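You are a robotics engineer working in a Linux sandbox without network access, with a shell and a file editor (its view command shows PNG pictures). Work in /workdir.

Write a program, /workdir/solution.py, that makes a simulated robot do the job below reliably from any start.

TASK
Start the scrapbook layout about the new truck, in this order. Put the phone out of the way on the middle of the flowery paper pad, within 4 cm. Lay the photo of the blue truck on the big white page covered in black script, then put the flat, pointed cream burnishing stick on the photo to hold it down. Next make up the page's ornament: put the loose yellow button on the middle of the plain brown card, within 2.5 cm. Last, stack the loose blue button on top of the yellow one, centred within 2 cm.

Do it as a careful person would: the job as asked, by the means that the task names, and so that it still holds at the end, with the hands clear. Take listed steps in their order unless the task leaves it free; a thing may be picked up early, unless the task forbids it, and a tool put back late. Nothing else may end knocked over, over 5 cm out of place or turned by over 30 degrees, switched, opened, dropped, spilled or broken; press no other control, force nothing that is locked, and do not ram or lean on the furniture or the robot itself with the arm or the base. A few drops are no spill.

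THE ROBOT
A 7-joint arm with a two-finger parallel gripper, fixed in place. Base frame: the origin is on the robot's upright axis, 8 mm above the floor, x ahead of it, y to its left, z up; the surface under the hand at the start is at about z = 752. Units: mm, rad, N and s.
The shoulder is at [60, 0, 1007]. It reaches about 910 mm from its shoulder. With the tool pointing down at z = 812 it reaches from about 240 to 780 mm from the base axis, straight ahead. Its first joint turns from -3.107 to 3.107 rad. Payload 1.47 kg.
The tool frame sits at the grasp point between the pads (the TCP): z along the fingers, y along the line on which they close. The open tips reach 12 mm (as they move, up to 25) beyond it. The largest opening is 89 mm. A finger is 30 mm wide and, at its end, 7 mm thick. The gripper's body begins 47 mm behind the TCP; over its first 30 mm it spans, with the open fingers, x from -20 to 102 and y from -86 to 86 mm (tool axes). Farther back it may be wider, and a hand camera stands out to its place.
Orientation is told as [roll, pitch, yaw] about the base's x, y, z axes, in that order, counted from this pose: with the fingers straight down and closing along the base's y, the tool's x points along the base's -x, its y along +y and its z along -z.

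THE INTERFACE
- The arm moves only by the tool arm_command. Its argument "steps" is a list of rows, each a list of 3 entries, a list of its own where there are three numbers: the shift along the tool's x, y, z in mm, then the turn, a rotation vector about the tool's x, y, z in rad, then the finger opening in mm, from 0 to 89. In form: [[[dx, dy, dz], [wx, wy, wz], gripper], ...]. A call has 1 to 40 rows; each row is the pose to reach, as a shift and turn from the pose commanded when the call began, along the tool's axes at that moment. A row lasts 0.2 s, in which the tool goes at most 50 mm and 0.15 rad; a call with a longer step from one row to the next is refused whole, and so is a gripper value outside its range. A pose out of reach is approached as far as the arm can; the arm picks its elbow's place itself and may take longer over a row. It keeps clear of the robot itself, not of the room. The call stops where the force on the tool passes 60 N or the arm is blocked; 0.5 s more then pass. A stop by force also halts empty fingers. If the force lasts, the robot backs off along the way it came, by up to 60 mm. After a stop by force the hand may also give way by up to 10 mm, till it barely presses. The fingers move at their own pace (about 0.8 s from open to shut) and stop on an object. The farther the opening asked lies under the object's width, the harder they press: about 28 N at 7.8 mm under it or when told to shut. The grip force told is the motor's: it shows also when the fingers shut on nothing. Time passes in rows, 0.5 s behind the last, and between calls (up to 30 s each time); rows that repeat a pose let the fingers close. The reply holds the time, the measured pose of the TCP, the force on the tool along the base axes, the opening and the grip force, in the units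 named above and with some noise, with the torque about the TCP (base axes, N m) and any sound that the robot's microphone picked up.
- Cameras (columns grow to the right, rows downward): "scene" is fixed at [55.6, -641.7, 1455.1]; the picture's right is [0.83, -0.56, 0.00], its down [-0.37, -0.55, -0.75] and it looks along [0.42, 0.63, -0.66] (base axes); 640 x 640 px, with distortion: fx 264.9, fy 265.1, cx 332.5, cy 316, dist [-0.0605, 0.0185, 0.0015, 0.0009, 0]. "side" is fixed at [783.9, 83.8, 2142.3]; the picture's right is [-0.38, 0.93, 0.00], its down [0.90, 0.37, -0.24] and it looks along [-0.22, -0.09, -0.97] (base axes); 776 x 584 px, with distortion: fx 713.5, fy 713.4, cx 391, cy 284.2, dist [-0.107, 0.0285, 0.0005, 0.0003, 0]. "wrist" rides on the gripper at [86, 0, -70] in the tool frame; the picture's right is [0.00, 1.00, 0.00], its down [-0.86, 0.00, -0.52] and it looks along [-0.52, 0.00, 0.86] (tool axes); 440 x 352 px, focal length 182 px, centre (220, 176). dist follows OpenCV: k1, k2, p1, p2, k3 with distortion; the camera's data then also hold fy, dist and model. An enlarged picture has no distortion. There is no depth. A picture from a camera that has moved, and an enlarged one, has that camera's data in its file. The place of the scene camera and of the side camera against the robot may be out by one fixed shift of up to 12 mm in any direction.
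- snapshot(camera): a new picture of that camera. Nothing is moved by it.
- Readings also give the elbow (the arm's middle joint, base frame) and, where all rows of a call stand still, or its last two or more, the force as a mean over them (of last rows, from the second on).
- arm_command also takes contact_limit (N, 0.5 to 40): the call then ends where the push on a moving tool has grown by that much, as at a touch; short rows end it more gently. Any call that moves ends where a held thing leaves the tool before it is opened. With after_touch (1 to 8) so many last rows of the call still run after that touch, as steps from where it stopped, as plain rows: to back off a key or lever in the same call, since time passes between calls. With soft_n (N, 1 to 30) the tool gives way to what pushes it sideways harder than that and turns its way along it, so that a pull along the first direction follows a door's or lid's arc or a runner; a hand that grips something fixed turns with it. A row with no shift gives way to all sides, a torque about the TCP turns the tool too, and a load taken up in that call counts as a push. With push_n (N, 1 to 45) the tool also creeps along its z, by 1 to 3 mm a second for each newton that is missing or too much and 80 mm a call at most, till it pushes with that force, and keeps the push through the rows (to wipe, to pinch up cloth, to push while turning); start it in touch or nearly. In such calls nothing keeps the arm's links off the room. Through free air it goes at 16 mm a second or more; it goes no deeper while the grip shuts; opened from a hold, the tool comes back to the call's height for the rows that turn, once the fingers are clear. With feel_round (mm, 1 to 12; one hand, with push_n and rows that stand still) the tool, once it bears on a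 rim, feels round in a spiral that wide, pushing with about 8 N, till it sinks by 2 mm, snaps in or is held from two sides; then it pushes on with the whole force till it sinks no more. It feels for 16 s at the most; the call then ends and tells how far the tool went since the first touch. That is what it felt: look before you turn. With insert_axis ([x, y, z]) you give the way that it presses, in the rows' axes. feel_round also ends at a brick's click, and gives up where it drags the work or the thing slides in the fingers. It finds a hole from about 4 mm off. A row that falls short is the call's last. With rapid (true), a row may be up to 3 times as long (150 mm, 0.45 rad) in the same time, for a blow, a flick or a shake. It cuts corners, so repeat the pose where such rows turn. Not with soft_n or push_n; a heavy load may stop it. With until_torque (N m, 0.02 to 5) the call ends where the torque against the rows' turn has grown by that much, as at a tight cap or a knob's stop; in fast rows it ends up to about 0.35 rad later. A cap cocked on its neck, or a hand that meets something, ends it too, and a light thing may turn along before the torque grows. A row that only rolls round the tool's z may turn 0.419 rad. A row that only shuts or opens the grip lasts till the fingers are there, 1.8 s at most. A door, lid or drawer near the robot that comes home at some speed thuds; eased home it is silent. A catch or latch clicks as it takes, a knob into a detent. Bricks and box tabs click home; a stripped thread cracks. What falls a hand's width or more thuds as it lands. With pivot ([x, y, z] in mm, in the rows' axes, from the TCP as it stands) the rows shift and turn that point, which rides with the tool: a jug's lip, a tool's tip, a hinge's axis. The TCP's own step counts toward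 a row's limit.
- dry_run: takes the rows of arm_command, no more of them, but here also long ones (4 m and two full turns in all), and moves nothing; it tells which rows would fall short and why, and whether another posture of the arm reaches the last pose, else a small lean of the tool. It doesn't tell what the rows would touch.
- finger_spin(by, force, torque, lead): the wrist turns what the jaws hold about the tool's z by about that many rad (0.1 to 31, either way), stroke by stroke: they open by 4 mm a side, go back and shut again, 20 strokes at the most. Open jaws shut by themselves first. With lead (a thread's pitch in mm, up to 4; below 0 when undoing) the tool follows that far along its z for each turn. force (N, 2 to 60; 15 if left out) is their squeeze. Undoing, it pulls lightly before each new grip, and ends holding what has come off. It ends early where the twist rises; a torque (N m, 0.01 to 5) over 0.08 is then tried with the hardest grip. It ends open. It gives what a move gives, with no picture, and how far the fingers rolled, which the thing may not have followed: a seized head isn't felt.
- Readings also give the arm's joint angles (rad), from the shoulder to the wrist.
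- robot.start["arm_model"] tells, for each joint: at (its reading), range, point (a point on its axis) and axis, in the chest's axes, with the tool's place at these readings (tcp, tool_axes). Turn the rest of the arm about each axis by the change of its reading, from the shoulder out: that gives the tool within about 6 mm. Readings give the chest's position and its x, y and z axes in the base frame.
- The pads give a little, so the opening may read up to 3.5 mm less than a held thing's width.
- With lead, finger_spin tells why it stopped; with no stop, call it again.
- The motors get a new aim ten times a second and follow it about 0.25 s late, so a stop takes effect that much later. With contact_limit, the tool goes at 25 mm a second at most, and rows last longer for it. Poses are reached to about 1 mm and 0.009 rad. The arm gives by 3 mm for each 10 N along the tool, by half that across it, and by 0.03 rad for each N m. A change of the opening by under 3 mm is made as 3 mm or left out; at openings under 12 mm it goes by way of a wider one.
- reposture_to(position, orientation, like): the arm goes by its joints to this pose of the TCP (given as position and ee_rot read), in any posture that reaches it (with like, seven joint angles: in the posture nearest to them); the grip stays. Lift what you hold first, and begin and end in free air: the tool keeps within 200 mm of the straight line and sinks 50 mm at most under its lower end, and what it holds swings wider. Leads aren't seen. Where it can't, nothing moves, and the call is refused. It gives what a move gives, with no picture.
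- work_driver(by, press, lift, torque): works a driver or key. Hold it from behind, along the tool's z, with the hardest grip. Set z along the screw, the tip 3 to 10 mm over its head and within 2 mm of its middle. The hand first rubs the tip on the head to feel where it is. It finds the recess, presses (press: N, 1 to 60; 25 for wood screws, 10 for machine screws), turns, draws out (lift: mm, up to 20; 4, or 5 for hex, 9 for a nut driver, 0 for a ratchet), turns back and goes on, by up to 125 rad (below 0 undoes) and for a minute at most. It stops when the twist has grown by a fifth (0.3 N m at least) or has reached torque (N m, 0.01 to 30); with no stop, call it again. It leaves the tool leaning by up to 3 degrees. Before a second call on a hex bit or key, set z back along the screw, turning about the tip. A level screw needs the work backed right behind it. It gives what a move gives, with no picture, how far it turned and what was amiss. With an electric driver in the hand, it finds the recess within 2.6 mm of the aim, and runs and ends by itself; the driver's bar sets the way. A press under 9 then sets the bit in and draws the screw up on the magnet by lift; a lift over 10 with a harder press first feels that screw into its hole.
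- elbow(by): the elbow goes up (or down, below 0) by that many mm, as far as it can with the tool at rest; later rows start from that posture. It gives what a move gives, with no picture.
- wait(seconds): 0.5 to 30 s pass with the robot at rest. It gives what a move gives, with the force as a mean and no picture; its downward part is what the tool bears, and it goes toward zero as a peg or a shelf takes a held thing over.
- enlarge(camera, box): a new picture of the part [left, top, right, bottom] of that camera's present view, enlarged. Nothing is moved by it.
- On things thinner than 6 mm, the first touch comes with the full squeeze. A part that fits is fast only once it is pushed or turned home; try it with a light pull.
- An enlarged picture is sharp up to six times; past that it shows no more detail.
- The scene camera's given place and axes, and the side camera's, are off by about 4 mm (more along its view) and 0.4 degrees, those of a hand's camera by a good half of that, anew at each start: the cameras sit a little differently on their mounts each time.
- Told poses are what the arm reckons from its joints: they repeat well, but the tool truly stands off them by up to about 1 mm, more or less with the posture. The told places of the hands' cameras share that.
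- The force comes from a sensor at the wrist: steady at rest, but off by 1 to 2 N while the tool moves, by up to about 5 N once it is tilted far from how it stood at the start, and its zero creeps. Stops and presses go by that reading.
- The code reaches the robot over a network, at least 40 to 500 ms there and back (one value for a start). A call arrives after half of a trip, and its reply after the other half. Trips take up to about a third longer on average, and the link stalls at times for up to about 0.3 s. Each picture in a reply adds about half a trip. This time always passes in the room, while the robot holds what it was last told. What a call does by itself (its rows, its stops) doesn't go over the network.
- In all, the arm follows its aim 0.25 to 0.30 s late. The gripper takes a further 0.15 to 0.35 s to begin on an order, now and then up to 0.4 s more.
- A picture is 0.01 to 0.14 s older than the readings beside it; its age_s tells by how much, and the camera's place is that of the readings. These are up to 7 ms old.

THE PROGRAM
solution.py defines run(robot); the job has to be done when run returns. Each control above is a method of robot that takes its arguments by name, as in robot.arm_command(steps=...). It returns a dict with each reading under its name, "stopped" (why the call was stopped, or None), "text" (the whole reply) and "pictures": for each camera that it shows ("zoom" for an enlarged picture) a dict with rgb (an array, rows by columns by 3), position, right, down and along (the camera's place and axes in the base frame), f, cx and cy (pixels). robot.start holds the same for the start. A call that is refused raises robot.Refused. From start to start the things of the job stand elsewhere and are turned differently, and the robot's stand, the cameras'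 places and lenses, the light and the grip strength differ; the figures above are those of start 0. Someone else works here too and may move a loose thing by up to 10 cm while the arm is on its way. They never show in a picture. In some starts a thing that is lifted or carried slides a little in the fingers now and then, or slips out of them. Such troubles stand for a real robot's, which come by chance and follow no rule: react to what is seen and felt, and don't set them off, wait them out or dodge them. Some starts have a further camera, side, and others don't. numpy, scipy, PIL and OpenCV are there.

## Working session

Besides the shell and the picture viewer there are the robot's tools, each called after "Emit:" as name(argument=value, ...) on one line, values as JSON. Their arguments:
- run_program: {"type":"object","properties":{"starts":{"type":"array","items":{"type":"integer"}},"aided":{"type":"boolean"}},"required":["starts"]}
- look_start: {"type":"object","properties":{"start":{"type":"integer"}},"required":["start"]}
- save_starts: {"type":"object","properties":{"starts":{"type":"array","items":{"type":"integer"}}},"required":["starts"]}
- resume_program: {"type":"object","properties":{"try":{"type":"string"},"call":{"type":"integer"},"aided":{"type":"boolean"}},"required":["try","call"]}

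Start 0 reads:
t: 0.0
position: [445.5, 179.9, 1030.6]
ee_rot: [0.0, 0.0, 0.0]
contact_force: [0.0, 0.0, 0.0]
moment: [0.0, 0.0, 0.0]
gripper_width: 88.7
grasp_force: 0.1
joint angles: [1.73, -0.461, -1.082, 2.032, -0.414, 1.358, -2.354]
elbow: [123.2, -100.1, 1280.0]
chest position: [0.0, 0.1, 1007.1]
chest axes: [[1.0, 0.0, 0.0], [0.0, 1.0, 0.0], [0.0, 0.0, 1.0]]
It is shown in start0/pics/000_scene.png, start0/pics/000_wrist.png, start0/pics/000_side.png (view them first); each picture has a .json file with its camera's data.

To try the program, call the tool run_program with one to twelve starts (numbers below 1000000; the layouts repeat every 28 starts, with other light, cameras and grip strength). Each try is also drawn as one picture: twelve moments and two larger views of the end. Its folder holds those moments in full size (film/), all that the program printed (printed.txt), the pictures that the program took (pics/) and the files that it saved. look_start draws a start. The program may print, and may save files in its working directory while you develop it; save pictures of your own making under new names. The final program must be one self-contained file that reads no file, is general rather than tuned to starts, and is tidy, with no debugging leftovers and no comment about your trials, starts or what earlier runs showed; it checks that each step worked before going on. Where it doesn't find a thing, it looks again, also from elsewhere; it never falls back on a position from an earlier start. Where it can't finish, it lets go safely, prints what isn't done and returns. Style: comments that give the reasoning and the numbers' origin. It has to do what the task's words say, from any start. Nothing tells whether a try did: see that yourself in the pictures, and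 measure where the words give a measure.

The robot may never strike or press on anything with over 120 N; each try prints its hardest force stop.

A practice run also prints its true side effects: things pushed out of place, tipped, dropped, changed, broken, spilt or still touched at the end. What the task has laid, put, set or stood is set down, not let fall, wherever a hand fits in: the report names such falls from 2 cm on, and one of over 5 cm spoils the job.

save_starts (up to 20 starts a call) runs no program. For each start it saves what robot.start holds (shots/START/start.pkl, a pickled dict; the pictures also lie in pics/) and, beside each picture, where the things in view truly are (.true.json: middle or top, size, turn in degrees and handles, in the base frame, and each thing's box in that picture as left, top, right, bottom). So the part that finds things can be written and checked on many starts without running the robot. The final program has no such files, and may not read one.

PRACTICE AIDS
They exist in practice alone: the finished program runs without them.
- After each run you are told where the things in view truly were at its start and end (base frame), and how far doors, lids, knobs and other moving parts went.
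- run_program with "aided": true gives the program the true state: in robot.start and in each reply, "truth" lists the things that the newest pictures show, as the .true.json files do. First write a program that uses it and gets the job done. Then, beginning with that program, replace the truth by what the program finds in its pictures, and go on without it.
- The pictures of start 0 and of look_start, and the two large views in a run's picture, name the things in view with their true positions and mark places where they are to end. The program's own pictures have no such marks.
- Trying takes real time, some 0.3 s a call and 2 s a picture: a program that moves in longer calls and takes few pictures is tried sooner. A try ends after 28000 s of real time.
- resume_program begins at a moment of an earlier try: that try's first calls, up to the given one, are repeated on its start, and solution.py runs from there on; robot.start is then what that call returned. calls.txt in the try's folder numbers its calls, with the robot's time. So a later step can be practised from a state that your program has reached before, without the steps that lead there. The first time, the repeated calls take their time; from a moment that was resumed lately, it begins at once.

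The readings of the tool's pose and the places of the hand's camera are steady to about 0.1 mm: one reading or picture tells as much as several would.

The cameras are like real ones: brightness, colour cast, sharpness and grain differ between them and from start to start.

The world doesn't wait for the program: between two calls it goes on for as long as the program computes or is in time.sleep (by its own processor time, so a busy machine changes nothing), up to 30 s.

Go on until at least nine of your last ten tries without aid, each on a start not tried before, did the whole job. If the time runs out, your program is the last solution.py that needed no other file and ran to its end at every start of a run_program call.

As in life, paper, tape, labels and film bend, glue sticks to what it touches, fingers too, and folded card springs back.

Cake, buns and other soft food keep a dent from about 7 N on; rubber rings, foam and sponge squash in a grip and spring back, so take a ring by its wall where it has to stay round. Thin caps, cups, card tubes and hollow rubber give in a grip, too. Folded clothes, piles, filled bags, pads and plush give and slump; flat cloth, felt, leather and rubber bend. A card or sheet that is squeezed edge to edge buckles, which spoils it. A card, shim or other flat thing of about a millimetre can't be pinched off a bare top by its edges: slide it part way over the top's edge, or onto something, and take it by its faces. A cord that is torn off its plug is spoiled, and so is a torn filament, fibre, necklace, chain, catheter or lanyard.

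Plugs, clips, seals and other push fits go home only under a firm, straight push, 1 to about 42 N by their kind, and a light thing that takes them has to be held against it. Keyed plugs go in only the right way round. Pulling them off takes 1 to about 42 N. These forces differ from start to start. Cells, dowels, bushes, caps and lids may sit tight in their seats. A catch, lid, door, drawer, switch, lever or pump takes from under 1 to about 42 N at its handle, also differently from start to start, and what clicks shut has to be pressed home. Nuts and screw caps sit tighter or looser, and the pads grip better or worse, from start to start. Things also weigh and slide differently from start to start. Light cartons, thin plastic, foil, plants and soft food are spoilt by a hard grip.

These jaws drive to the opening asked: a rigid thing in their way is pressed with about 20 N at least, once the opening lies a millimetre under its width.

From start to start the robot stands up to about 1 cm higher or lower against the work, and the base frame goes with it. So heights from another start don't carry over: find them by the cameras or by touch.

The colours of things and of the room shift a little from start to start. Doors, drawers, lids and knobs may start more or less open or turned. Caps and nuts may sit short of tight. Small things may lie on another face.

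```bash
cd /workdir; ls -laR . | head -50; cat start0/pics/*.json; nproc; free -g; python3 -V; pip list 2>/dev/null
```

```text
.:
total 16
drwxr-xr-x  4 agent agent 4096 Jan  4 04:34 .
drwxr-xr-x 22 root  root  4096 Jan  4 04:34 ..
drwxr-xr-x  2 agent agent 4096 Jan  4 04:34 pics
drwxr-xr-x  3 agent agent 4096 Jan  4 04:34 start0

./pics:
total 8
drwxr-xr-x 2 agent agent 4096 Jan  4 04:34 .
drwxr-xr-x 4 agent agent 4096 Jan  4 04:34 ..

./start0:
total 12
drwxr-xr-x 3 agent agent 4096 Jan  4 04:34 .
drwxr-xr-x 4 agent agent 4096 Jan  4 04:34 ..
drwxr-xr-x 2 agent agent 4096 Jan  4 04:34 pics

./start0/pics:
total 1472
drwxr-xr-x 2 agent agent   4096 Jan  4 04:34 .
drwxr-xr-x 3 agent agent   4096 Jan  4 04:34 ..
-rw-r--r-- 1 agent agent    274 Jan  1  1970 000_scene.json
-rw-r--r-- 1 agent agent 554065 Jan  1  1970 000_scene.png
-rw-r--r-- 1 agent agent    272 Jan  1  1970 000_side.json
-rw-r--r-- 1 agent agent 676337 Jan  1  1970 000_side.png
-rw-r--r-- 1 agent agent    194 Jan  1  1970 000_wrist.json
-rw-r--r-- 1 agent agent 248853 Jan  1  1970 000_wrist.png
{"position": [55.6, -641.7, 1455.1], "right": [0.8309, -0.5564, 0.0], "down": [-0.3659, -0.5465, -0.7533], "along": [0.4192, 0.6259, -0.6577], "f": 264.9, "cx": 332.5, "cy": 316.0, "fy": 265.1, "dist": [-0.0605, 0.0185, 0.0015, 0.0009, 0], "model": "radial", "age_s": 0.102}{"position": [783.9, 83.8, 2142.3], "right": [-0.3761, 0.9266, 0.0], "down": [0.9005, 0.3655, -0.2355], "along": [-0.2182, -0.0886, -0.9719], "f": 713.5, "cx": 391.0, "cy": 284.2, "fy": 713.4, "dist": [-0.107, 0.0285, 0.0005, 0.0003, 0], "model": "radial", "age_s": 0.115}{"position": [357.7, 180.2, 1100.8], "right": [-0.0008, 1.0, -0.0007], "down": [0.8567, 0.001, 0.5158], "along": [0.5159, -0.0002, -0.8567], "f": 181.7, "cx": 220.0, "cy": 176.0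, "age_s": 0.106}2
               total        used        free      shared  buff/cache   available
Mem:               3           0           3           0           0           3
Swap:              0           0           0
Python 3.13.15
```

View /workdir/start0/pics/000_scene.png

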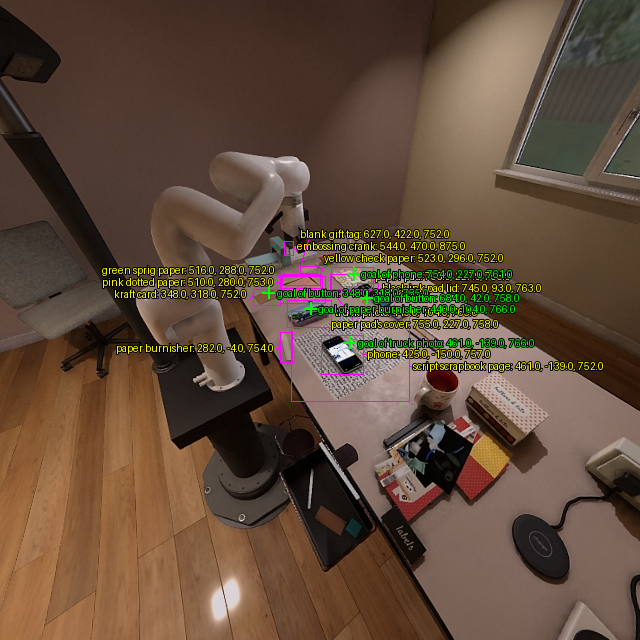

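View /workdir/start0/pics/000_wrist.png

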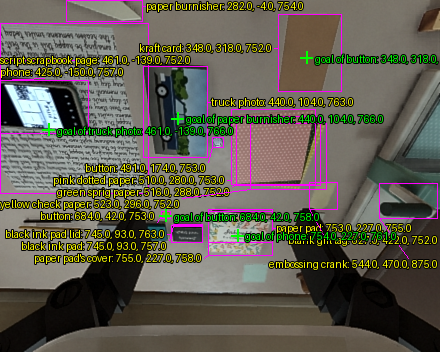

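View /workdir/start0/pics/000_side.png

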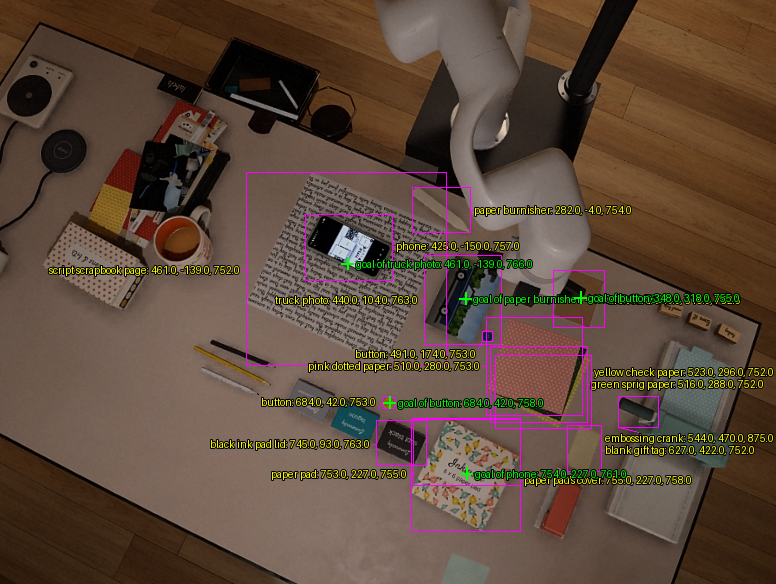

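Emit:
save_starts(starts=[0,1,2,3,4,5,6,7,8,9,10,11,12,13,14,15,16,17,18,19])

```text
shots/0: start.pkl, pics/000_scene.true.json, pics/000_wrist.true.json, pics/000_side.true.json
shots/1: start.pkl, pics/000_scene.true.json, pics/000_wrist.true.json, pics/000_side.true.json
shots/2: start.pkl, pics/000_scene.true.json, pics/000_wrist.true.json, pics/000_side.true.json
shots/3: start.pkl, pics/000_scene.true.json, pics/000_wrist.true.json, pics/000_side.true.json
shots/4: start.pkl, pics/000_scene.true.json, pics/000_wrist.true.json, pics/000_side.true.json
shots/5: start.pkl, pics/000_scene.true.json, pics/000_wrist.true.json, pics/000_side.true.json
shots/6: start.pkl, pics/000_scene.true.json, pics/000_wrist.true.json, pics/000_side.true.json
shots/7: start.pkl, pics/000_scene.true.json, pics/000_wrist.true.json, pics/000_side.true.json
shots/8: start.pkl, pics/000_scene.true.json, pics/000_wrist.true.json, pics/000_side.true.json
shots/9: start.pkl, pics/000_scene.true.json, pics/000_wrist.true.json, pics/000_side.true.json
shots/10: start.pkl, pics/000_scene.true.json, pics/000_wrist.true.json, pics/000_side.true.json
shots/11: start.pkl, pics/000_scene.true.json, pics/000_wrist.true.json, pics/000_side.true.json
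shots/12: start.pkl, pics/000_scene.true.json, pics/000_wrist.true.json, pics/000_side.true.json
shots/13: start.pkl, pics/000_scene.true.json, pics/000_wrist.true.json, pics/000_side.true.json
shots/14: start.pkl, pics/000_scene.true.json, pics/000_wrist.true.json, pics/000_side.true.json
shots/15: start.pkl, pics/000_scene.true.json, pics/000_wrist.true.json, pics/000_side.true.json
shots/16: start.pkl, pics/000_scene.true.json, pics/000_wrist.true.json, pics/000_side.true.json
shots/17: start.pkl, pics/000_scene.true.json, pics/000_wrist.true.json, pics/000_side.true.json
shots/18: start.pkl, pics/000_scene.true.json, pics/000_wrist.true.json, pics/000_side.true.json
shots/19: start.pkl, pics/000_scene.true.json, pics/000_wrist.true.json, pics/000_side.true.json
```

```bash
cd /workdir; ls -R shots/0; python3 -c "
import json,pickle
d=json.load(open('shots/0/pics/000_side.true.json'))
print(json.dumps(d)[:8000])
s=pickle.load(open('shots/0/start.pkl','rb'))
for k,v in s.items():
    if k=='pictures':
        for c,p in v.items(): print(c,{a:(b if a!='rgb' else b.shape) for a,b in p.items()})
    else: print(k,v)
"; python3 -c "import cv2,scipy,numpy,PIL;print(cv2.__version__,scipy.__version__,numpy.__version__,PIL.__version__)"; python3 -c "import sklearn"; python3 -c "import torch"; python3 -c "import matplotlib"; which gcc g++ cc
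```

```text
shots/0:
pics
start.pkl

shots/0/pics:
000_scene.json
000_scene.png
000_scene.true.json
000_side.json
000_side.png
000_side.true.json
000_wrist.json
000_wrist.png
000_wrist.true.json
{"time_s": 0.0, "things": [{"name": "phone", "centre": [425.0, -150.0, 757.0], "size": [81.0, 164.0, 11.0], "yaw": 176.0, "tilt": 0, "foot_top_z": [752.0, 763.0], "box": [305, 214, 392, 280]}, {"name": "paper pad", "centre": [753.0, 227.0, 755.0], "size": [152.0, 154.0, 7.0], "yaw": 84.0, "tilt": 0, "foot_top_z": [751.0, 758.0], "box": [413, 418, 520, 485]}, {"name": "truck photo", "centre": [440.0, 104.0, 763.0], "corners": [[513.0, 49.0, 762.0], [519.0, 150.0, 762.0], [367.0, 159.0, 762.0], [361.0, 58.0, 762.0]], "top_z": 763.0, "own_corners": [[367.0, 159.0, 762.0], [361.0, 58.0, 762.0], [513.0, 49.0, 762.0], [519.0, 150.0, 762.0]], "lies_open": 1.0, "box": [424, 255, 501, 344]}, {"name": "script scrapbook page", "centre": [461.0, -139.0, 752.0], "corners": [[608.0, -296.0, 752.0], [618.0, 9.0, 752.0], [313.0, 19.0, 752.0], [304.0, -286.0, 752.0]], "top_z": 752.0, "own_corners": [[313.0, 19.0, 752.0], [304.0, -286.0, 752.0], [608.0, -296.0, 752.0], [618.0, 9.0, 752.0]], "lies_open": 1.0, "box": [246, 172, 446, 365]}, {"name": "paper burnisher", "centre": [282.0, -4.0, 754.0], "size": [146.0, 22.0, 6.0], "yaw": -107.0, "tilt": 0, "foot_top_z": [751.0, 757.0], "box": [412, 187, 470, 232]}, {"name": "button", "centre": [684.0, 42.0, 753.0], "size": [22.0, 21.0, 4.0], "yaw": 18.0, "tilt": 0, "foot_top_z": [751.0, 755.0], "box": [382, 397, 394, 408]}, {"name": "kraft card", "centre": [348.0, 318.0, 752.0], "corners": [[400.0, 280.0, 752.0], [398.0, 356.0, 752.0], [297.0, 355.0, 752.0], [298.0, 279.0, 752.0]], "top_z": 752.0, "own_corners": [[297.0, 355.0, 752.0], [298.0, 279.0, 752.0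], [400.0, 280.0, 752.0], [398.0, 356.0, 752.0]], "lies_open": 1.0, "box": [553, 270, 604, 327]}, {"name": "button", "centre": [491.0, 174.0, 753.0], "size": [22.0, 21.0, 4.0], "yaw": 8.0, "tilt": 0, "foot_top_z": [751.0, 755.0], "box": [482, 331, 492, 341]}, {"name": "pink dotted paper", "centre": [510.0, 280.0, 753.0], "corners": [[591.0, 210.0, 753.0], [581.0, 362.0, 753.0], [429.0, 351.0, 753.0], [439.0, 199.0, 752.0]], "top_z": 753.0, "own_corners": [[429.0, 351.0, 753.0], [439.0, 199.0, 752.0], [591.0, 210.0, 753.0], [581.0, 362.0, 753.0]], "lies_open": 1.0, "box": [486, 317, 582, 415]}, {"name": "green sprig paper", "centre": [516.0, 288.0, 752.0], "corners": [[591.0, 211.0, 752.0], [594.0, 363.0, 752.0], [442.0, 366.0, 752.0], [439.0, 214.0, 752.0]], "top_z": 752.0, "own_corners": [[442.0, 366.0, 752.0], [439.0, 214.0, 752.0], [591.0, 211.0, 752.0], [594.0, 363.0, 752.0]], "lies_open": 1.0, "box": [490, 346, 587, 422]}, {"name": "yellow check paper", "centre": [523.0, 296.0, 752.0], "corners": [[606.0, 364.0, 752.0], [455.0, 380.0, 752.0], [439.0, 228.0, 752.0], [590.0, 212.0, 752.0]], "top_z": 752.0, "own_corners": [[455.0, 380.0, 752.0], [439.0, 228.0, 752.0], [590.0, 212.0, 752.0], [606.0, 364.0, 752.0]], "lies_open": 1.0, "box": [495, 355, 591, 428]}, {"name": "embossing crank", "centre": [544.0, 470.0, 875.0], "handles": [[543.0, 449.0, 894.0]], "moves": "turns", "axis": [-0.04, -1.0, 0.0], "pivot": [545.0, 485.0, 839.0], "now": 0.0, "shut_open": [0.0, 1440.0], "box": [618, 396, 658, 427]}, {"name": "black ink pad lid", "centre": [745.0, 93.0, 763.0], "size": [79.0, 55.0, 8.0], "yaw": -92.0, "tilt": 0, "foot_top_z": [759.0, 767.0], "box": [376, 420, 426, 465]}, {"name": "blank gift tag", "centre": [627.0, 422.0, 752.0], "corners": [[667.0, 408.0, 752.0], [668.0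, 433.0, 752.0], [588.0, 446.0, 752.0], [587.0, 401.0, 752.0]], "top_z": 752.0, "own_corners": [[657.0, 444.0, 752.0], [588.0, 446.0, 752.0], [587.0, 401.0, 752.0], [655.0, 399.0, 752.0]], "lies_open": 1.0, "box": [567, 425, 601, 471]}, {"name": "black ink pad", "centre": [745.0, 93.0, 757.0], "size": [76.0, 52.0, 12.0], "yaw": -92.0, "tilt": 0, "foot_top_z": [751.0, 763.0]}, {"name": "paper pad's cover", "centre": [755.0, 227.0, 758.0], "handles": [[830.0, 219.0, 758.0]], "moves": "turns", "axis": [-0.11, -0.99, 0.0], "pivot": [678.0, 236.0, 758.0], "now": -0.0, "shut_open": [0.0, 180.0], "box": [411, 419, 520, 531]}]}
stopped None
text t: 0.0
position: [445.5, 179.9, 1030.6]
ee_rot: [0.0, 0.0, 0.0]
contact_force: [0.0, 0.0, 0.0]
moment: [0.0, 0.0, 0.0]
gripper_width: 88.7
grasp_force: 0.1
joint angles: [1.73, -0.461, -1.082, 2.032, -0.414, 1.358, -2.354]
elbow: [123.2, -100.1, 1280.0]
chest position: [0.0, 0.1, 1007.1]
chest axes: [[1.0, 0.0, 0.0], [0.0, 1.0, 0.0], [0.0, 0.0, 1.0]]
t 0.0
position [445.5, 179.9, 1030.6]
ee_rot [0.0, 0.0, 0.0]
contact_force [0.0, 0.0, 0.0]
moment [0.0, 0.0, 0.0]
gripper_width 88.7
grasp_force 0.1
joint angles [1.73, -0.461, -1.082, 2.032, -0.414, 1.358, -2.354]
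elbow [123.2, -100.1, 1280.0]
chest position [0.0, 0.1, 1007.1]
chest axes [[1.0, 0.0, 0.0], [0.0, 1.0, 0.0], [0.0, 0.0, 1.0]]
scene {'position': array([  55.6, -641.7, 1455.1]), 'right': array([ 0.8309, -0.5564,  0.    ]), 'down': array([-0.3659, -0.5465, -0.7533]), 'along': array([ 0.4192,  0.6259, -0.6577]), 'f': 264.9, 'cx': 332.5, 'cy': 316.0, 'fy': 265.1, 'dist': array([-0.0605,  0.0185,  0.0015,  0.0009,  0.    ]), 'model': 'radial', 'age_s': 0.102, 'rgb': (640, 640, 3)}
wrist {'position': array([ 357.7,  180.2, 1100.8]), 'right': array([-8.e-04,  1.e+00, -7.e-04]), 'down': array([0.8567, 0.001 , 0.5158]), 'along': array([ 5.159e-01, -2.000e-04, -8.567e-01]), 'f': 181.7, 'cx': 220.0, 'cy': 176.0, 'age_s': 0.106, 'rgb': (352, 440, 3)}
side {'position': array([ 783.9,   83.8, 2142.3]), 'right': array([-0.3761,  0.9266,  0.    ]), 'down': array([ 0.9005,  0.3655, -0.2355]), 'along': array([-0.2182, -0.0886, -0.9719]), 'f': 713.5, 'cx': 391.0, 'cy': 284.2, 'fy': 713.4, 'dist': array([-0.107 ,  0.0285,  0.0005,  0.0003,  0.    ]), 'model': 'radial', 'age_s': 0.115, 'rgb': (584, 776, 3)}
arm_model {'at': [1.7291, -0.46077, -1.08158, 2.03209, -0.41312, 1.35769, -2.35462], 'range': [[-3.05433, 3.05433], [-2.02458, 2.05949], [-3.05433, 3.05433], [-0.05236, 3.15905], [-3.05433, 3.05433], [-1.65806, 3.10669], [-3.05433, 3.05433]], 'point': [[60.0, 0.0, 0.0], [60.0, 0.0, 0.0], [80.5, -128.7, 262.4], [122.8, -99.5, 273.4], [391.8, 126.2, 270.3], [391.8, 126.2, 270.3], [445.4, 180.0, 173.3]], 'axis': [[0.0, 0.0, 1.0], [-0.9875, -0.1576, 0.0], [0.0701, -0.4391, 0.8957], [-0.5886, 0.7067, 0.3925], [0.69, 0.6922, -0.2116], [-0.7082, 0.706, 0.0001], [-0.0001, 0.0, -1.0]], 'slides': [False, False, False, False, False, False, False], 'tcp': [445.4, 180.0, 23.5], 'tool_axes': [[-1.0,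 -0.0001, 0.0001], [-0.0001, 1.0, 0.0], [-0.0001, 0.0, -1.0]]}
4.12.0 1.16.1 2.3.5 12.3.0Traceback (most recent call last):
  File "<string>", line 1, in <module>
    import sklearn
ModuleNotFoundError: No module named 'sklearn'
Traceback (most recent call last):
  File "<string>", line 1, in <module>
    import torch
ModuleNotFoundError: No module named 'torch'
Traceback (most recent call last):
  File "<string>", line 1, in <module>
    import matplotlib
ModuleNotFoundError: No module named 'matplotlib'
which: no gcc in (/usr/local/sbin:/usr/local/bin:/usr/sbin:/usr/bin:/sbin:/bin)
which: no g++ in (/usr/local/sbin:/usr/local/bin:/usr/sbin:/usr/bin:/sbin:/bin)
which: no cc in (/usr/local/sbin:/usr/local/bin:/usr/sbin:/usr/bin:/sbin:/bin)
```

View /workdir/shots/0/pics/000_side.png

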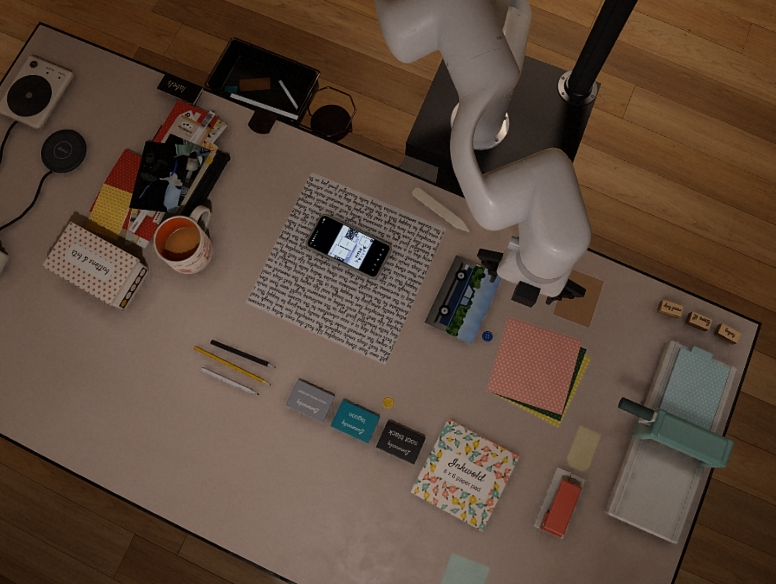

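Emit:
save_starts(starts=[20,21,22,23,24,25,26,27,28,29,30,31,32,33,34,35,36,37,38,39])

```text
shots/20: start.pkl, pics/000_scene.true.json, pics/000_wrist.true.json, pics/000_side.true.json
shots/21: start.pkl, pics/000_scene.true.json, pics/000_wrist.true.json, pics/000_side.true.json
shots/22: start.pkl, pics/000_scene.true.json, pics/000_wrist.true.json, pics/000_side.true.json
shots/23: start.pkl, pics/000_scene.true.json, pics/000_wrist.true.json, pics/000_side.true.json
shots/24: start.pkl, pics/000_scene.true.json, pics/000_wrist.true.json, pics/000_side.true.json
shots/25: start.pkl, pics/000_scene.true.json, pics/000_wrist.true.json, pics/000_side.true.json
shots/26: start.pkl, pics/000_scene.true.json, pics/000_wrist.true.json, pics/000_side.true.json
shots/27: start.pkl, pics/000_scene.true.json, pics/000_wrist.true.json, pics/000_side.true.json
shots/28: start.pkl, pics/000_scene.true.json, pics/000_wrist.true.json, pics/000_side.true.json
shots/29: start.pkl, pics/000_scene.true.json, pics/000_wrist.true.json, pics/000_side.true.json
shots/30: start.pkl, pics/000_scene.true.json, pics/000_wrist.true.json, pics/000_side.true.json
shots/31: start.pkl, pics/000_scene.true.json, pics/000_wrist.true.json, pics/000_side.true.json
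shots/32: start.pkl, pics/000_scene.true.json, pics/000_wrist.true.json, pics/000_side.true.json
shots/33: start.pkl, pics/000_scene.true.json, pics/000_wrist.true.json, pics/000_side.true.json
shots/34: start.pkl, pics/000_scene.true.json, pics/000_wrist.true.json, pics/000_side.true.json
shots/35: start.pkl, pics/000_scene.true.json, pics/000_wrist.true.json, pics/000_side.true.json
shots/36: start.pkl, pics/000_scene.true.json, pics/000_wrist.true.json, pics/000_side.true.json
shots/37: start.pkl, pics/000_scene.true.json, pics/000_wrist.true.json, pics/000_side.true.json
shots/38: start.pkl, pics/000_scene.true.json, pics/000_wrist.true.json, pics/000_side.true.json
shots/39: start.pkl, pics/000_scene.true.json, pics/000_wrist.true.json, pics/000_side.true.json
```

```bash
cd /workdir; cat > tab.py <<'E'
import json,pickle,glob,os
for s in range(40):
    st=pickle.load(open(f'shots/{s}/start.pkl','rb'))
    T={}
    for f in glob.glob(f'shots/{s}/pics/*.true.json'):
        for t in json.load(open(f))['things']:
            T[(t['name'],tuple(t['centre']))]=t
    print(s,list(st['pictures']),st['position'],st['ee_rot'])
    out=[]
    for (n,c),t in sorted(T.items()):
        if n in('phone','paper pad','truck photo','script scrapbook page','paper burnisher','button','kraft card'):
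            out.append(f"{n.split()[-1]}{[int(x) for x in c]}{int(t['yaw']) if 'yaw' in t else ''}")
    print('   ',' '.join(out))
E
python3 tab.py
```

```text
0 ['scene', 'wrist', 'side'] [445.5, 179.9, 1030.6] [0.0, 0.0, 0.0]
    button[491, 174, 753]8 button[684, 42, 753]18 card[348, 318, 752] burnisher[282, -4, 754]-107 pad[753, 227, 755]84 phone[425, -150, 757]176 page[461, -139, 752] photo[440, 104, 763]
1 ['scene', 'wrist', 'side'] [484.9, -196.7, 1054.9] [0.0, 0.0, 0.004]
    button[619, 101, 763]101 button[677, 126, 763]49 card[368, 338, 761] burnisher[365, 183, 764]148 pad[730, 305, 764]89 phone[426, -293, 767]162 page[533, -101, 761] photo[484, 137, 773]
2 ['scene', 'wrist', 'side'] [298.6, 205.1, 965.7] [0.0, 0.0, 0.0]
    button[498, 239, 765]-169 button[625, 158, 765]-153 card[300, 387, 764] burnisher[303, 268, 767]160 pad[719, 364, 767]78 phone[486, 8, 770]66 page[470, -51, 764] photo[419, 187, 775]
3 ['scene', 'wrist', 'side'] [394.3, -300.6, 1065.1] [0.0, -0.002, 0.0]
    button[665, 103, 770]-94 button[670, 33, 770]-94 card[419, 292, 769] burnisher[431, 156, 771]-2 pad[771, 231, 772]-94 phone[590, -215, 774]-98 page[514, -168, 769] photo[503, 75, 780]
4 ['scene', 'wrist', 'side'] [459.8, -55.6, 1054.0] [0.0, 0.0, 0.002]
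    button[775, 7, 765]102 button[792, -117, 765]-91 card[308, 209, 764] burnisher[278, -14, 766]-18 pad[665, 138, 767]98 phone[519, -215, 769]-95 page[421, -247, 764] photo[400, -5, 775]
5 ['scene', 'wrist', 'side'] [390.9, 337.2, 1047.1] [0.0, 0.0, 0.0]
    button[676, 119, 768]-89 button[687, 49, 768]-89 card[414, 286, 766] burnisher[437, 151, 769]3 pad[770, 255, 769]-89 phone[627, -205, 772]-93 page[548, -164, 766] photo[516, 77, 777]
6 ['scene', 'wrist', 'side'] [442.6, 134.1, 985.1] [0.0, 0.0, 0.0]
    button[487, -1, 764]60 button[631, -30, 764]6 card[328, 275, 763] burnisher[333, 147, 765]-69 pad[791, 225, 766]-2 phone[564, -161, 768]-1 page[423, -185, 763] photo[412, 58, 774]
7 ['scene', 'wrist', 'side'] [438.6, 102.8, 1010.5] [0.0, 0.002, 0.002]
    button[450, 435, 760]-79 button[471, 348, 760]-96 card[172, 401, 759] burnisher[292, 173, 761]-33 pad[565, 641, 762]-143 phone[624, 88, 764]157 page[566, 144, 759] photo[385, 308, 770]
8 ['scene', 'wrist', 'side'] [505.4, -37.5, 994.0] [-0.002, 0.002, 0.0]
    button[481, 106, 762]156 button[496, 48, 762]-41 card[296, 249, 760] burnisher[283, 38, 763]14 pad[651, 228, 763]-171 phone[545, -184, 766]-77 page[470, -188, 760] photo[417, 50, 771]
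9 ['scene', 'wrist', 'side'] [460.4, 49.4, 963.2] [0.001, 0.0, 0.0]
    button[768, 166, 759]32 button[778, 111, 759]76 card[432, 308, 757] burnisher[429, 170, 760]71 pad[789, 283, 760]-88 phone[738, -142, 763]169 page[575, -140, 757] photo[538, 101, 769]
10 ['scene', 'wrist', 'side'] [484.1, -224.4, 1002.0] [0.0, 0.002, 0.0]
    button[729, -3, 761]107 button[743, -256, 761]-38 card[414, 169, 760] burnisher[569, 14, 763]-16 pad[768, 119, 763]-92 phone[503, -249, 766]-75 page[525, -288, 760] photo[505, -45, 771]
11 ['scene', 'wrist', 'side'] [436.6, 307.4, 999.4] [0.0, 0.0, 0.0]
    button[746, -62, 759]20 button[763, 20, 759]-135 card[451, 210, 757] burnisher[403, 68, 760]-141 pad[852, 150, 760]-9 phone[643, -135, 763]-105 page[543, -250, 757] photo[533, -7, 769]
12 ['scene', 'wrist', 'side'] [447.2, 64.7, 1045.3] [-0.002, 0.0, -0.001]
    button[536, 70, 759]43 button[695, -7, 759]87 card[363, 202, 757] burnisher[350, -21, 760]50 pad[711, 149, 760]172 phone[362, -308, 763]-123 page[498, -248, 757] photo[466, -7, 768]
13 ['scene', 'wrist', 'side'] [453.0, -92.9, 1013.0] [-0.002, 0.003, 0.0]
    button[388, -33, 768]175 button[624, -17, 768]-104 card[334, 245, 767] burnisher[268, 112, 770]-90 pad[762, 193, 770]171 phone[483, -359, 773]-86 page[453, -210, 767] photo[429, 32, 778]
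14 ['scene', 'wrist', 'side'] [343.7, 146.9, 1030.0] [0.0, 0.0, 0.0]
    button[704, -49, 754]1 button[782, 178, 754]83 card[390, 306, 753] burnisher[390, 47, 755]14 pad[747, 287, 756]-87 phone[522, -241, 758]-56 page[539, -140, 753] photo[499, 100, 764]
15 ['scene', 'wrist', 'side'] [478.9, 235.7, 959.1] [0.0, 0.0, 0.0]
    button[656, -49, 766]-87 button[791, -24, 766]-124 card[351, 224, 764] burnisher[303, 52, 767]168 pad[767, 143, 767]173 phone[522, -186, 770]73 page[438, -237, 764] photo[431, 6, 775]
16 ['scene', 'wrist', 'side'] [376.5, 164.0, 1042.3] [0.002, -0.002, 0.0]
    button[463, 547, 755]41 button[584, 501, 755]70 card[144, 418, 754] burnisher[223, 324, 757]35 pad[435, 717, 757]-143 phone[492, 178, 760]4 page[577, 236, 754] photo[371, 365, 765]
17 ['scene', 'wrist', 'side'] [446.3, 18.1, 1071.4] [-0.001, 0.002, 0.0]
    button[689, 33, 772]-90 button[699, -37, 772]-90 card[430, 204, 770] burnisher[452, 69, 773]2 pad[786, 168, 773]-90 phone[636, -290, 776]-94 page[558, -248, 770] photo[529, -6, 781]
18 ['scene', 'wrist', 'side'] [432.0, -314.0, 1044.8] [0.0, -0.002, 0.0]
    button[421, -17, 769]101 button[652, 126, 769]-136 card[347, 259, 767] burnisher[281, 38, 770]-97 pad[792, 240, 770]90 phone[611, -274, 773]141 page[476, -193, 767] photo[447, 49, 778]
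19 ['scene', 'wrist', 'side'] [456.4, 277.4, 987.7] [-0.004, -0.001, 0.003]
    button[361, 279, 768]171 button[551, 123, 768]-97 card[303, 364, 766] burnisher[414, 99, 769]12 pad[707, 369, 769]-149 phone[341, -73, 772]8 page[481, -71, 766] photo[425, 166, 777]
20 ['scene', 'wrist', 'side'] [445.7, 123.9, 1038.6] [0.0, -0.002, 0.0]
    button[614, 93, 755]-93 button[620, 22, 755]-93 card[364, 277, 753] burnisher[378, 141, 756]-1 pad[717, 222, 756]-93 phone[544, -227, 759]-97 page[468, -181, 753] photo[452, 62, 765]
21 ['scene', 'wrist', 'side'] [451.5, -285.3, 1018.3] [0.0, -0.002, 0.0]
    button[654, -184, 766]150 button[665, -10, 766]58 card[358, 215, 764] burnisher[318, 156, 767]-179 pad[789, 92, 767]-1 phone[479, -369, 770]56 page[436, -249, 764] photo[434, -5, 775]
22 ['scene', 'wrist', 'side'] [484.8, -224.8, 985.3] [0.0, -0.002, -0.002]
    button[602, -67, 757]-96 button[605, -137, 757]-96 card[360, 129, 755] burnisher[369, -8, 758]-4 pad[711, 58, 758]-96 phone[518, -383, 761]-100 page[444, -334, 755] photo[439, -90, 766]
23 ['scene', 'wrist', 'side'] [281.1, 222.3, 953.3] [-0.002, 0.002, 0.0]
    button[533, 125, 756]-39 button[793, 63, 756]42 card[297, 284, 755] burnisher[209, 276, 757]90 pad[722, 262, 758]176 phone[477, -271, 760]-51 page[438, -164, 755] photo[402, 77, 766]
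24 ['scene', 'wrist', 'side'] [488.7, -214.2, 958.1] [0.0, 0.0, 0.0]
    button[615, -2, 758]179 button[648, -294, 758]35 card[322, 191, 756] burnisher[277, 96, 759]148 pad[682, 132, 759]-177 phone[363, -440, 762]97 page[441, -263, 756] photo[417, -21, 768]
25 ['scene', 'wrist', 'side'] [393.7, 68.7, 1067.2] [0.0, 0.0, -0.002]
    button[708, 23, 765]-120 button[761, -123, 765]68 card[435, 213, 763] burnisher[374, 8, 766]-180 pad[844, 114, 766]174 phone[652, -365, 769]3 page[526, -248, 763] photo[517, -5, 775]
26 ['scene', 'wrist', 'side'] [378.4, -348.1, 1010.1] [0.0, 0.0, 0.0]
    button[627, -98, 765]-71 button[758, -34, 765]69 card[451, 181, 763] burnisher[429, 40, 766]156 pad[831, 116, 766]46 phone[653, -440, 769]74 page[556, -277, 763] photo[540, -34, 774]
27 ['scene', 'wrist', 'side'] [456.9, -276.4, 972.5] [0.0, 0.0, -0.002]
    button[595, 45, 765]139 button[683, -61, 765]-72 card[338, 260, 764] burnisher[311, 112, 767]49 pad[729, 238, 767]110 phone[524, -278, 770]6 page[477, -189, 764] photo[442, 52, 775]
28 ['scene', 'wrist', 'side'] [417.0, 200.2, 1018.2] [0.0, -0.002, 0.0]
    button[491, 174, 753]8 button[684, 42, 753]18 card[348, 318, 752] burnisher[282, -4, 754]-107 pad[753, 227, 755]84 phone[425, -150, 757]176 page[461, -139, 752] photo[440, 104, 763]
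29 ['scene', 'wrist', 'side'] [460.3, 46.6, 995.5] [0.0, 0.0, 0.0]
    button[619, 101, 763]101 button[677, 126, 763]49 card[368, 338, 761] burnisher[365, 183, 764]148 pad[730, 305, 764]89 phone[426, -293, 767]162 page[533, -101, 761] photo[484, 137, 773]
30 ['scene', 'wrist', 'side'] [419.8, -195.3, 1055.2] [0.0, -0.002, 0.0]
    button[498, 239, 765]-169 button[625, 158, 765]-153 card[300, 387, 764] burnisher[303, 268, 767]160 pad[719, 364, 767]78 phone[486, 7, 770]66 page[470, -51, 764] photo[419, 187, 775]
31 ['scene', 'wrist', 'side'] [461.0, 47.9, 986.5] [0.005, -0.002, -0.002]
    button[665, 103, 770]-94 button[670, 33, 770]-94 card[419, 292, 769] burnisher[431, 156, 771]-2 pad[771, 231, 772]-94 phone[590, -215, 774]-98 page[514, -168, 769] photo[503, 75, 780]
32 ['scene', 'wrist', 'side'] [458.3, 61.5, 1002.2] [-0.002, 0.0, -0.002]
    button[775, 7, 765]102 button[792, -117, 765]-91 card[308, 209, 764] burnisher[278, -14, 766]-18 pad[665, 138, 767]98 phone[519, -215, 769]-95 page[421, -247, 764] photo[400, -5, 775]
33 ['scene', 'wrist', 'side'] [442.7, -136.0, 988.7] [0.0, 0.0, 0.0]
    button[676, 119, 768]-89 button[687, 49, 768]-89 card[414, 286, 766] burnisher[437, 151, 769]3 pad[770, 255, 769]-89 phone[627, -205, 772]-93 page[548, -164, 766] photo[516, 77, 777]
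34 ['scene', 'wrist', 'side'] [423.5, -324.9, 1053.6] [0.0, 0.0, 0.0]
    button[487, -1, 764]61 button[631, -30, 764]6 card[328, 275, 763] burnisher[333, 147, 765]-68 pad[791, 226, 766]-2 phone[564, -161, 768]-1 page[423, -185, 763] photo[412, 58, 774]
35 ['scene', 'wrist', 'side'] [218.0, 310.2, 1019.2] [-0.002, 0.0, -0.002]
    button[450, 435, 760]-79 button[471, 348, 760]-96 card[172, 401, 759] burnisher[292, 173, 761]-33 pad[565, 641, 762]-143 phone[624, 88, 764]157 page[566, 144, 759] photo[385, 308, 770]
36 ['scene', 'wrist', 'side'] [368.5, -305.3, 992.2] [0.0, 0.001, 0.0]
    button[481, 106, 762]156 button[496, 48, 762]-41 card[296, 249, 760] burnisher[283, 38, 763]14 pad[651, 228, 763]-171 phone[545, -184, 766]-77 page[470, -188, 760] photo[417, 50, 771]
37 ['scene', 'wrist', 'side'] [493.7, -202.4, 954.9] [0.0, 0.0, 0.0]
    button[768, 166, 759]32 button[778, 111, 759]76 card[432, 308, 757] burnisher[429, 170, 760]71 pad[789, 283, 760]-88 phone[738, -142, 763]169 page[575, -140, 757] photo[538, 101, 769]
38 ['scene', 'wrist', 'side'] [509.8, -14.5, 1008.3] [-0.002, 0.002, 0.002]
    button[729, -3, 761]107 button[743, -256, 761]-38 card[414, 169, 760] burnisher[569, 14, 763]-16 pad[768, 119, 763]-92 phone[503, -249, 766]-75 page[525, -288, 760] photo[505, -45, 771]
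39 ['scene', 'wrist', 'side'] [453.5, -93.1, 1011.0] [0.0, 0.0, 0.002]
    button[746, -62, 759]20 button[763, 20, 759]-135 card[451, 210, 757] burnisher[403, 68, 760]-141 pad[852, 150, 760]-9 phone[643, -135, 763]-105 page[543, -250, 757] photo[533, -7, 769]
```

```bash
cd /workdir; mkdir -p v; cat > lib0.py <<'E'
import json,pickle,glob,os,cv2,numpy as np
def load(s): return pickle.load(open(f'shots/{s}/start.pkl','rb'))
def truth(s):
    T={}
    for f in glob.glob(f'shots/{s}/pics/*.true.json'):
        for t in json.load(open(f))['things']:
            T[(t['name'],tuple(t['centre']))]=t
    return list(T.values())
def proj(p,P):
    d=np.asarray(P,float)-p['position']
    z=d@p['along']; x=d@p['right']/z; y=d@p['down']/z
    if 'dist' in p:
        k1,k2,p1,p2,k3=p['dist']; r=x*x+y*y; g=1+k1*r+k2*r*r+k3*r**3
        x,y=x*g+2*p1*x*y+p2*(r+2*x*x),y*g+p1*(r+2*y*y)+2*p2*x*y
    return np.stack([p['f']*x+p['cx'],p.get('fy',p['f'])*y+p['cy']],-1)
def ortho(p,z,x0,x1,y0,y1,res):
    xs=np.arange(x0,x1,res);ys=np.arange(y0,y1,res)
    X,Y=np.meshgrid(xs,ys,indexing='ij')
    uv=proj(p,np.stack([X,Y,np.full_like(X,z)],-1,dtype=float)).astype(np.float32)
    return cv2.remap(p['rgb'],uv[...,0],uv[...,1],cv2.INTER_CUBIC)
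def save(n,im): cv2.imwrite(n,im[...,::-1])
def grid(ims,n):
    ims=list(ims)
    while len(ims)%n: ims.append(ims[0]*0)
    return np.vstack([np.hstack(ims[i:i+n]) for i in range(0,len(ims),n)])
E
python3 -c "
from lib0 import *
for k in range(0,28,6):
    ims=[]
    for s in range(k,k+6):
        st=load(s); z=[t for t in truth(s) if t['name'].startswith('script')][0]['centre'][2]
        im=ortho(st['pictures']['side'],z,50,950,-550,800,1.8)
        cv2.putText(im,str(s),(5,25),0,1,(255,255,0),2); ims.append(im)
    save(f'v/side{k}.png',grid(ims,2))
"
```

```text
(no output)
```

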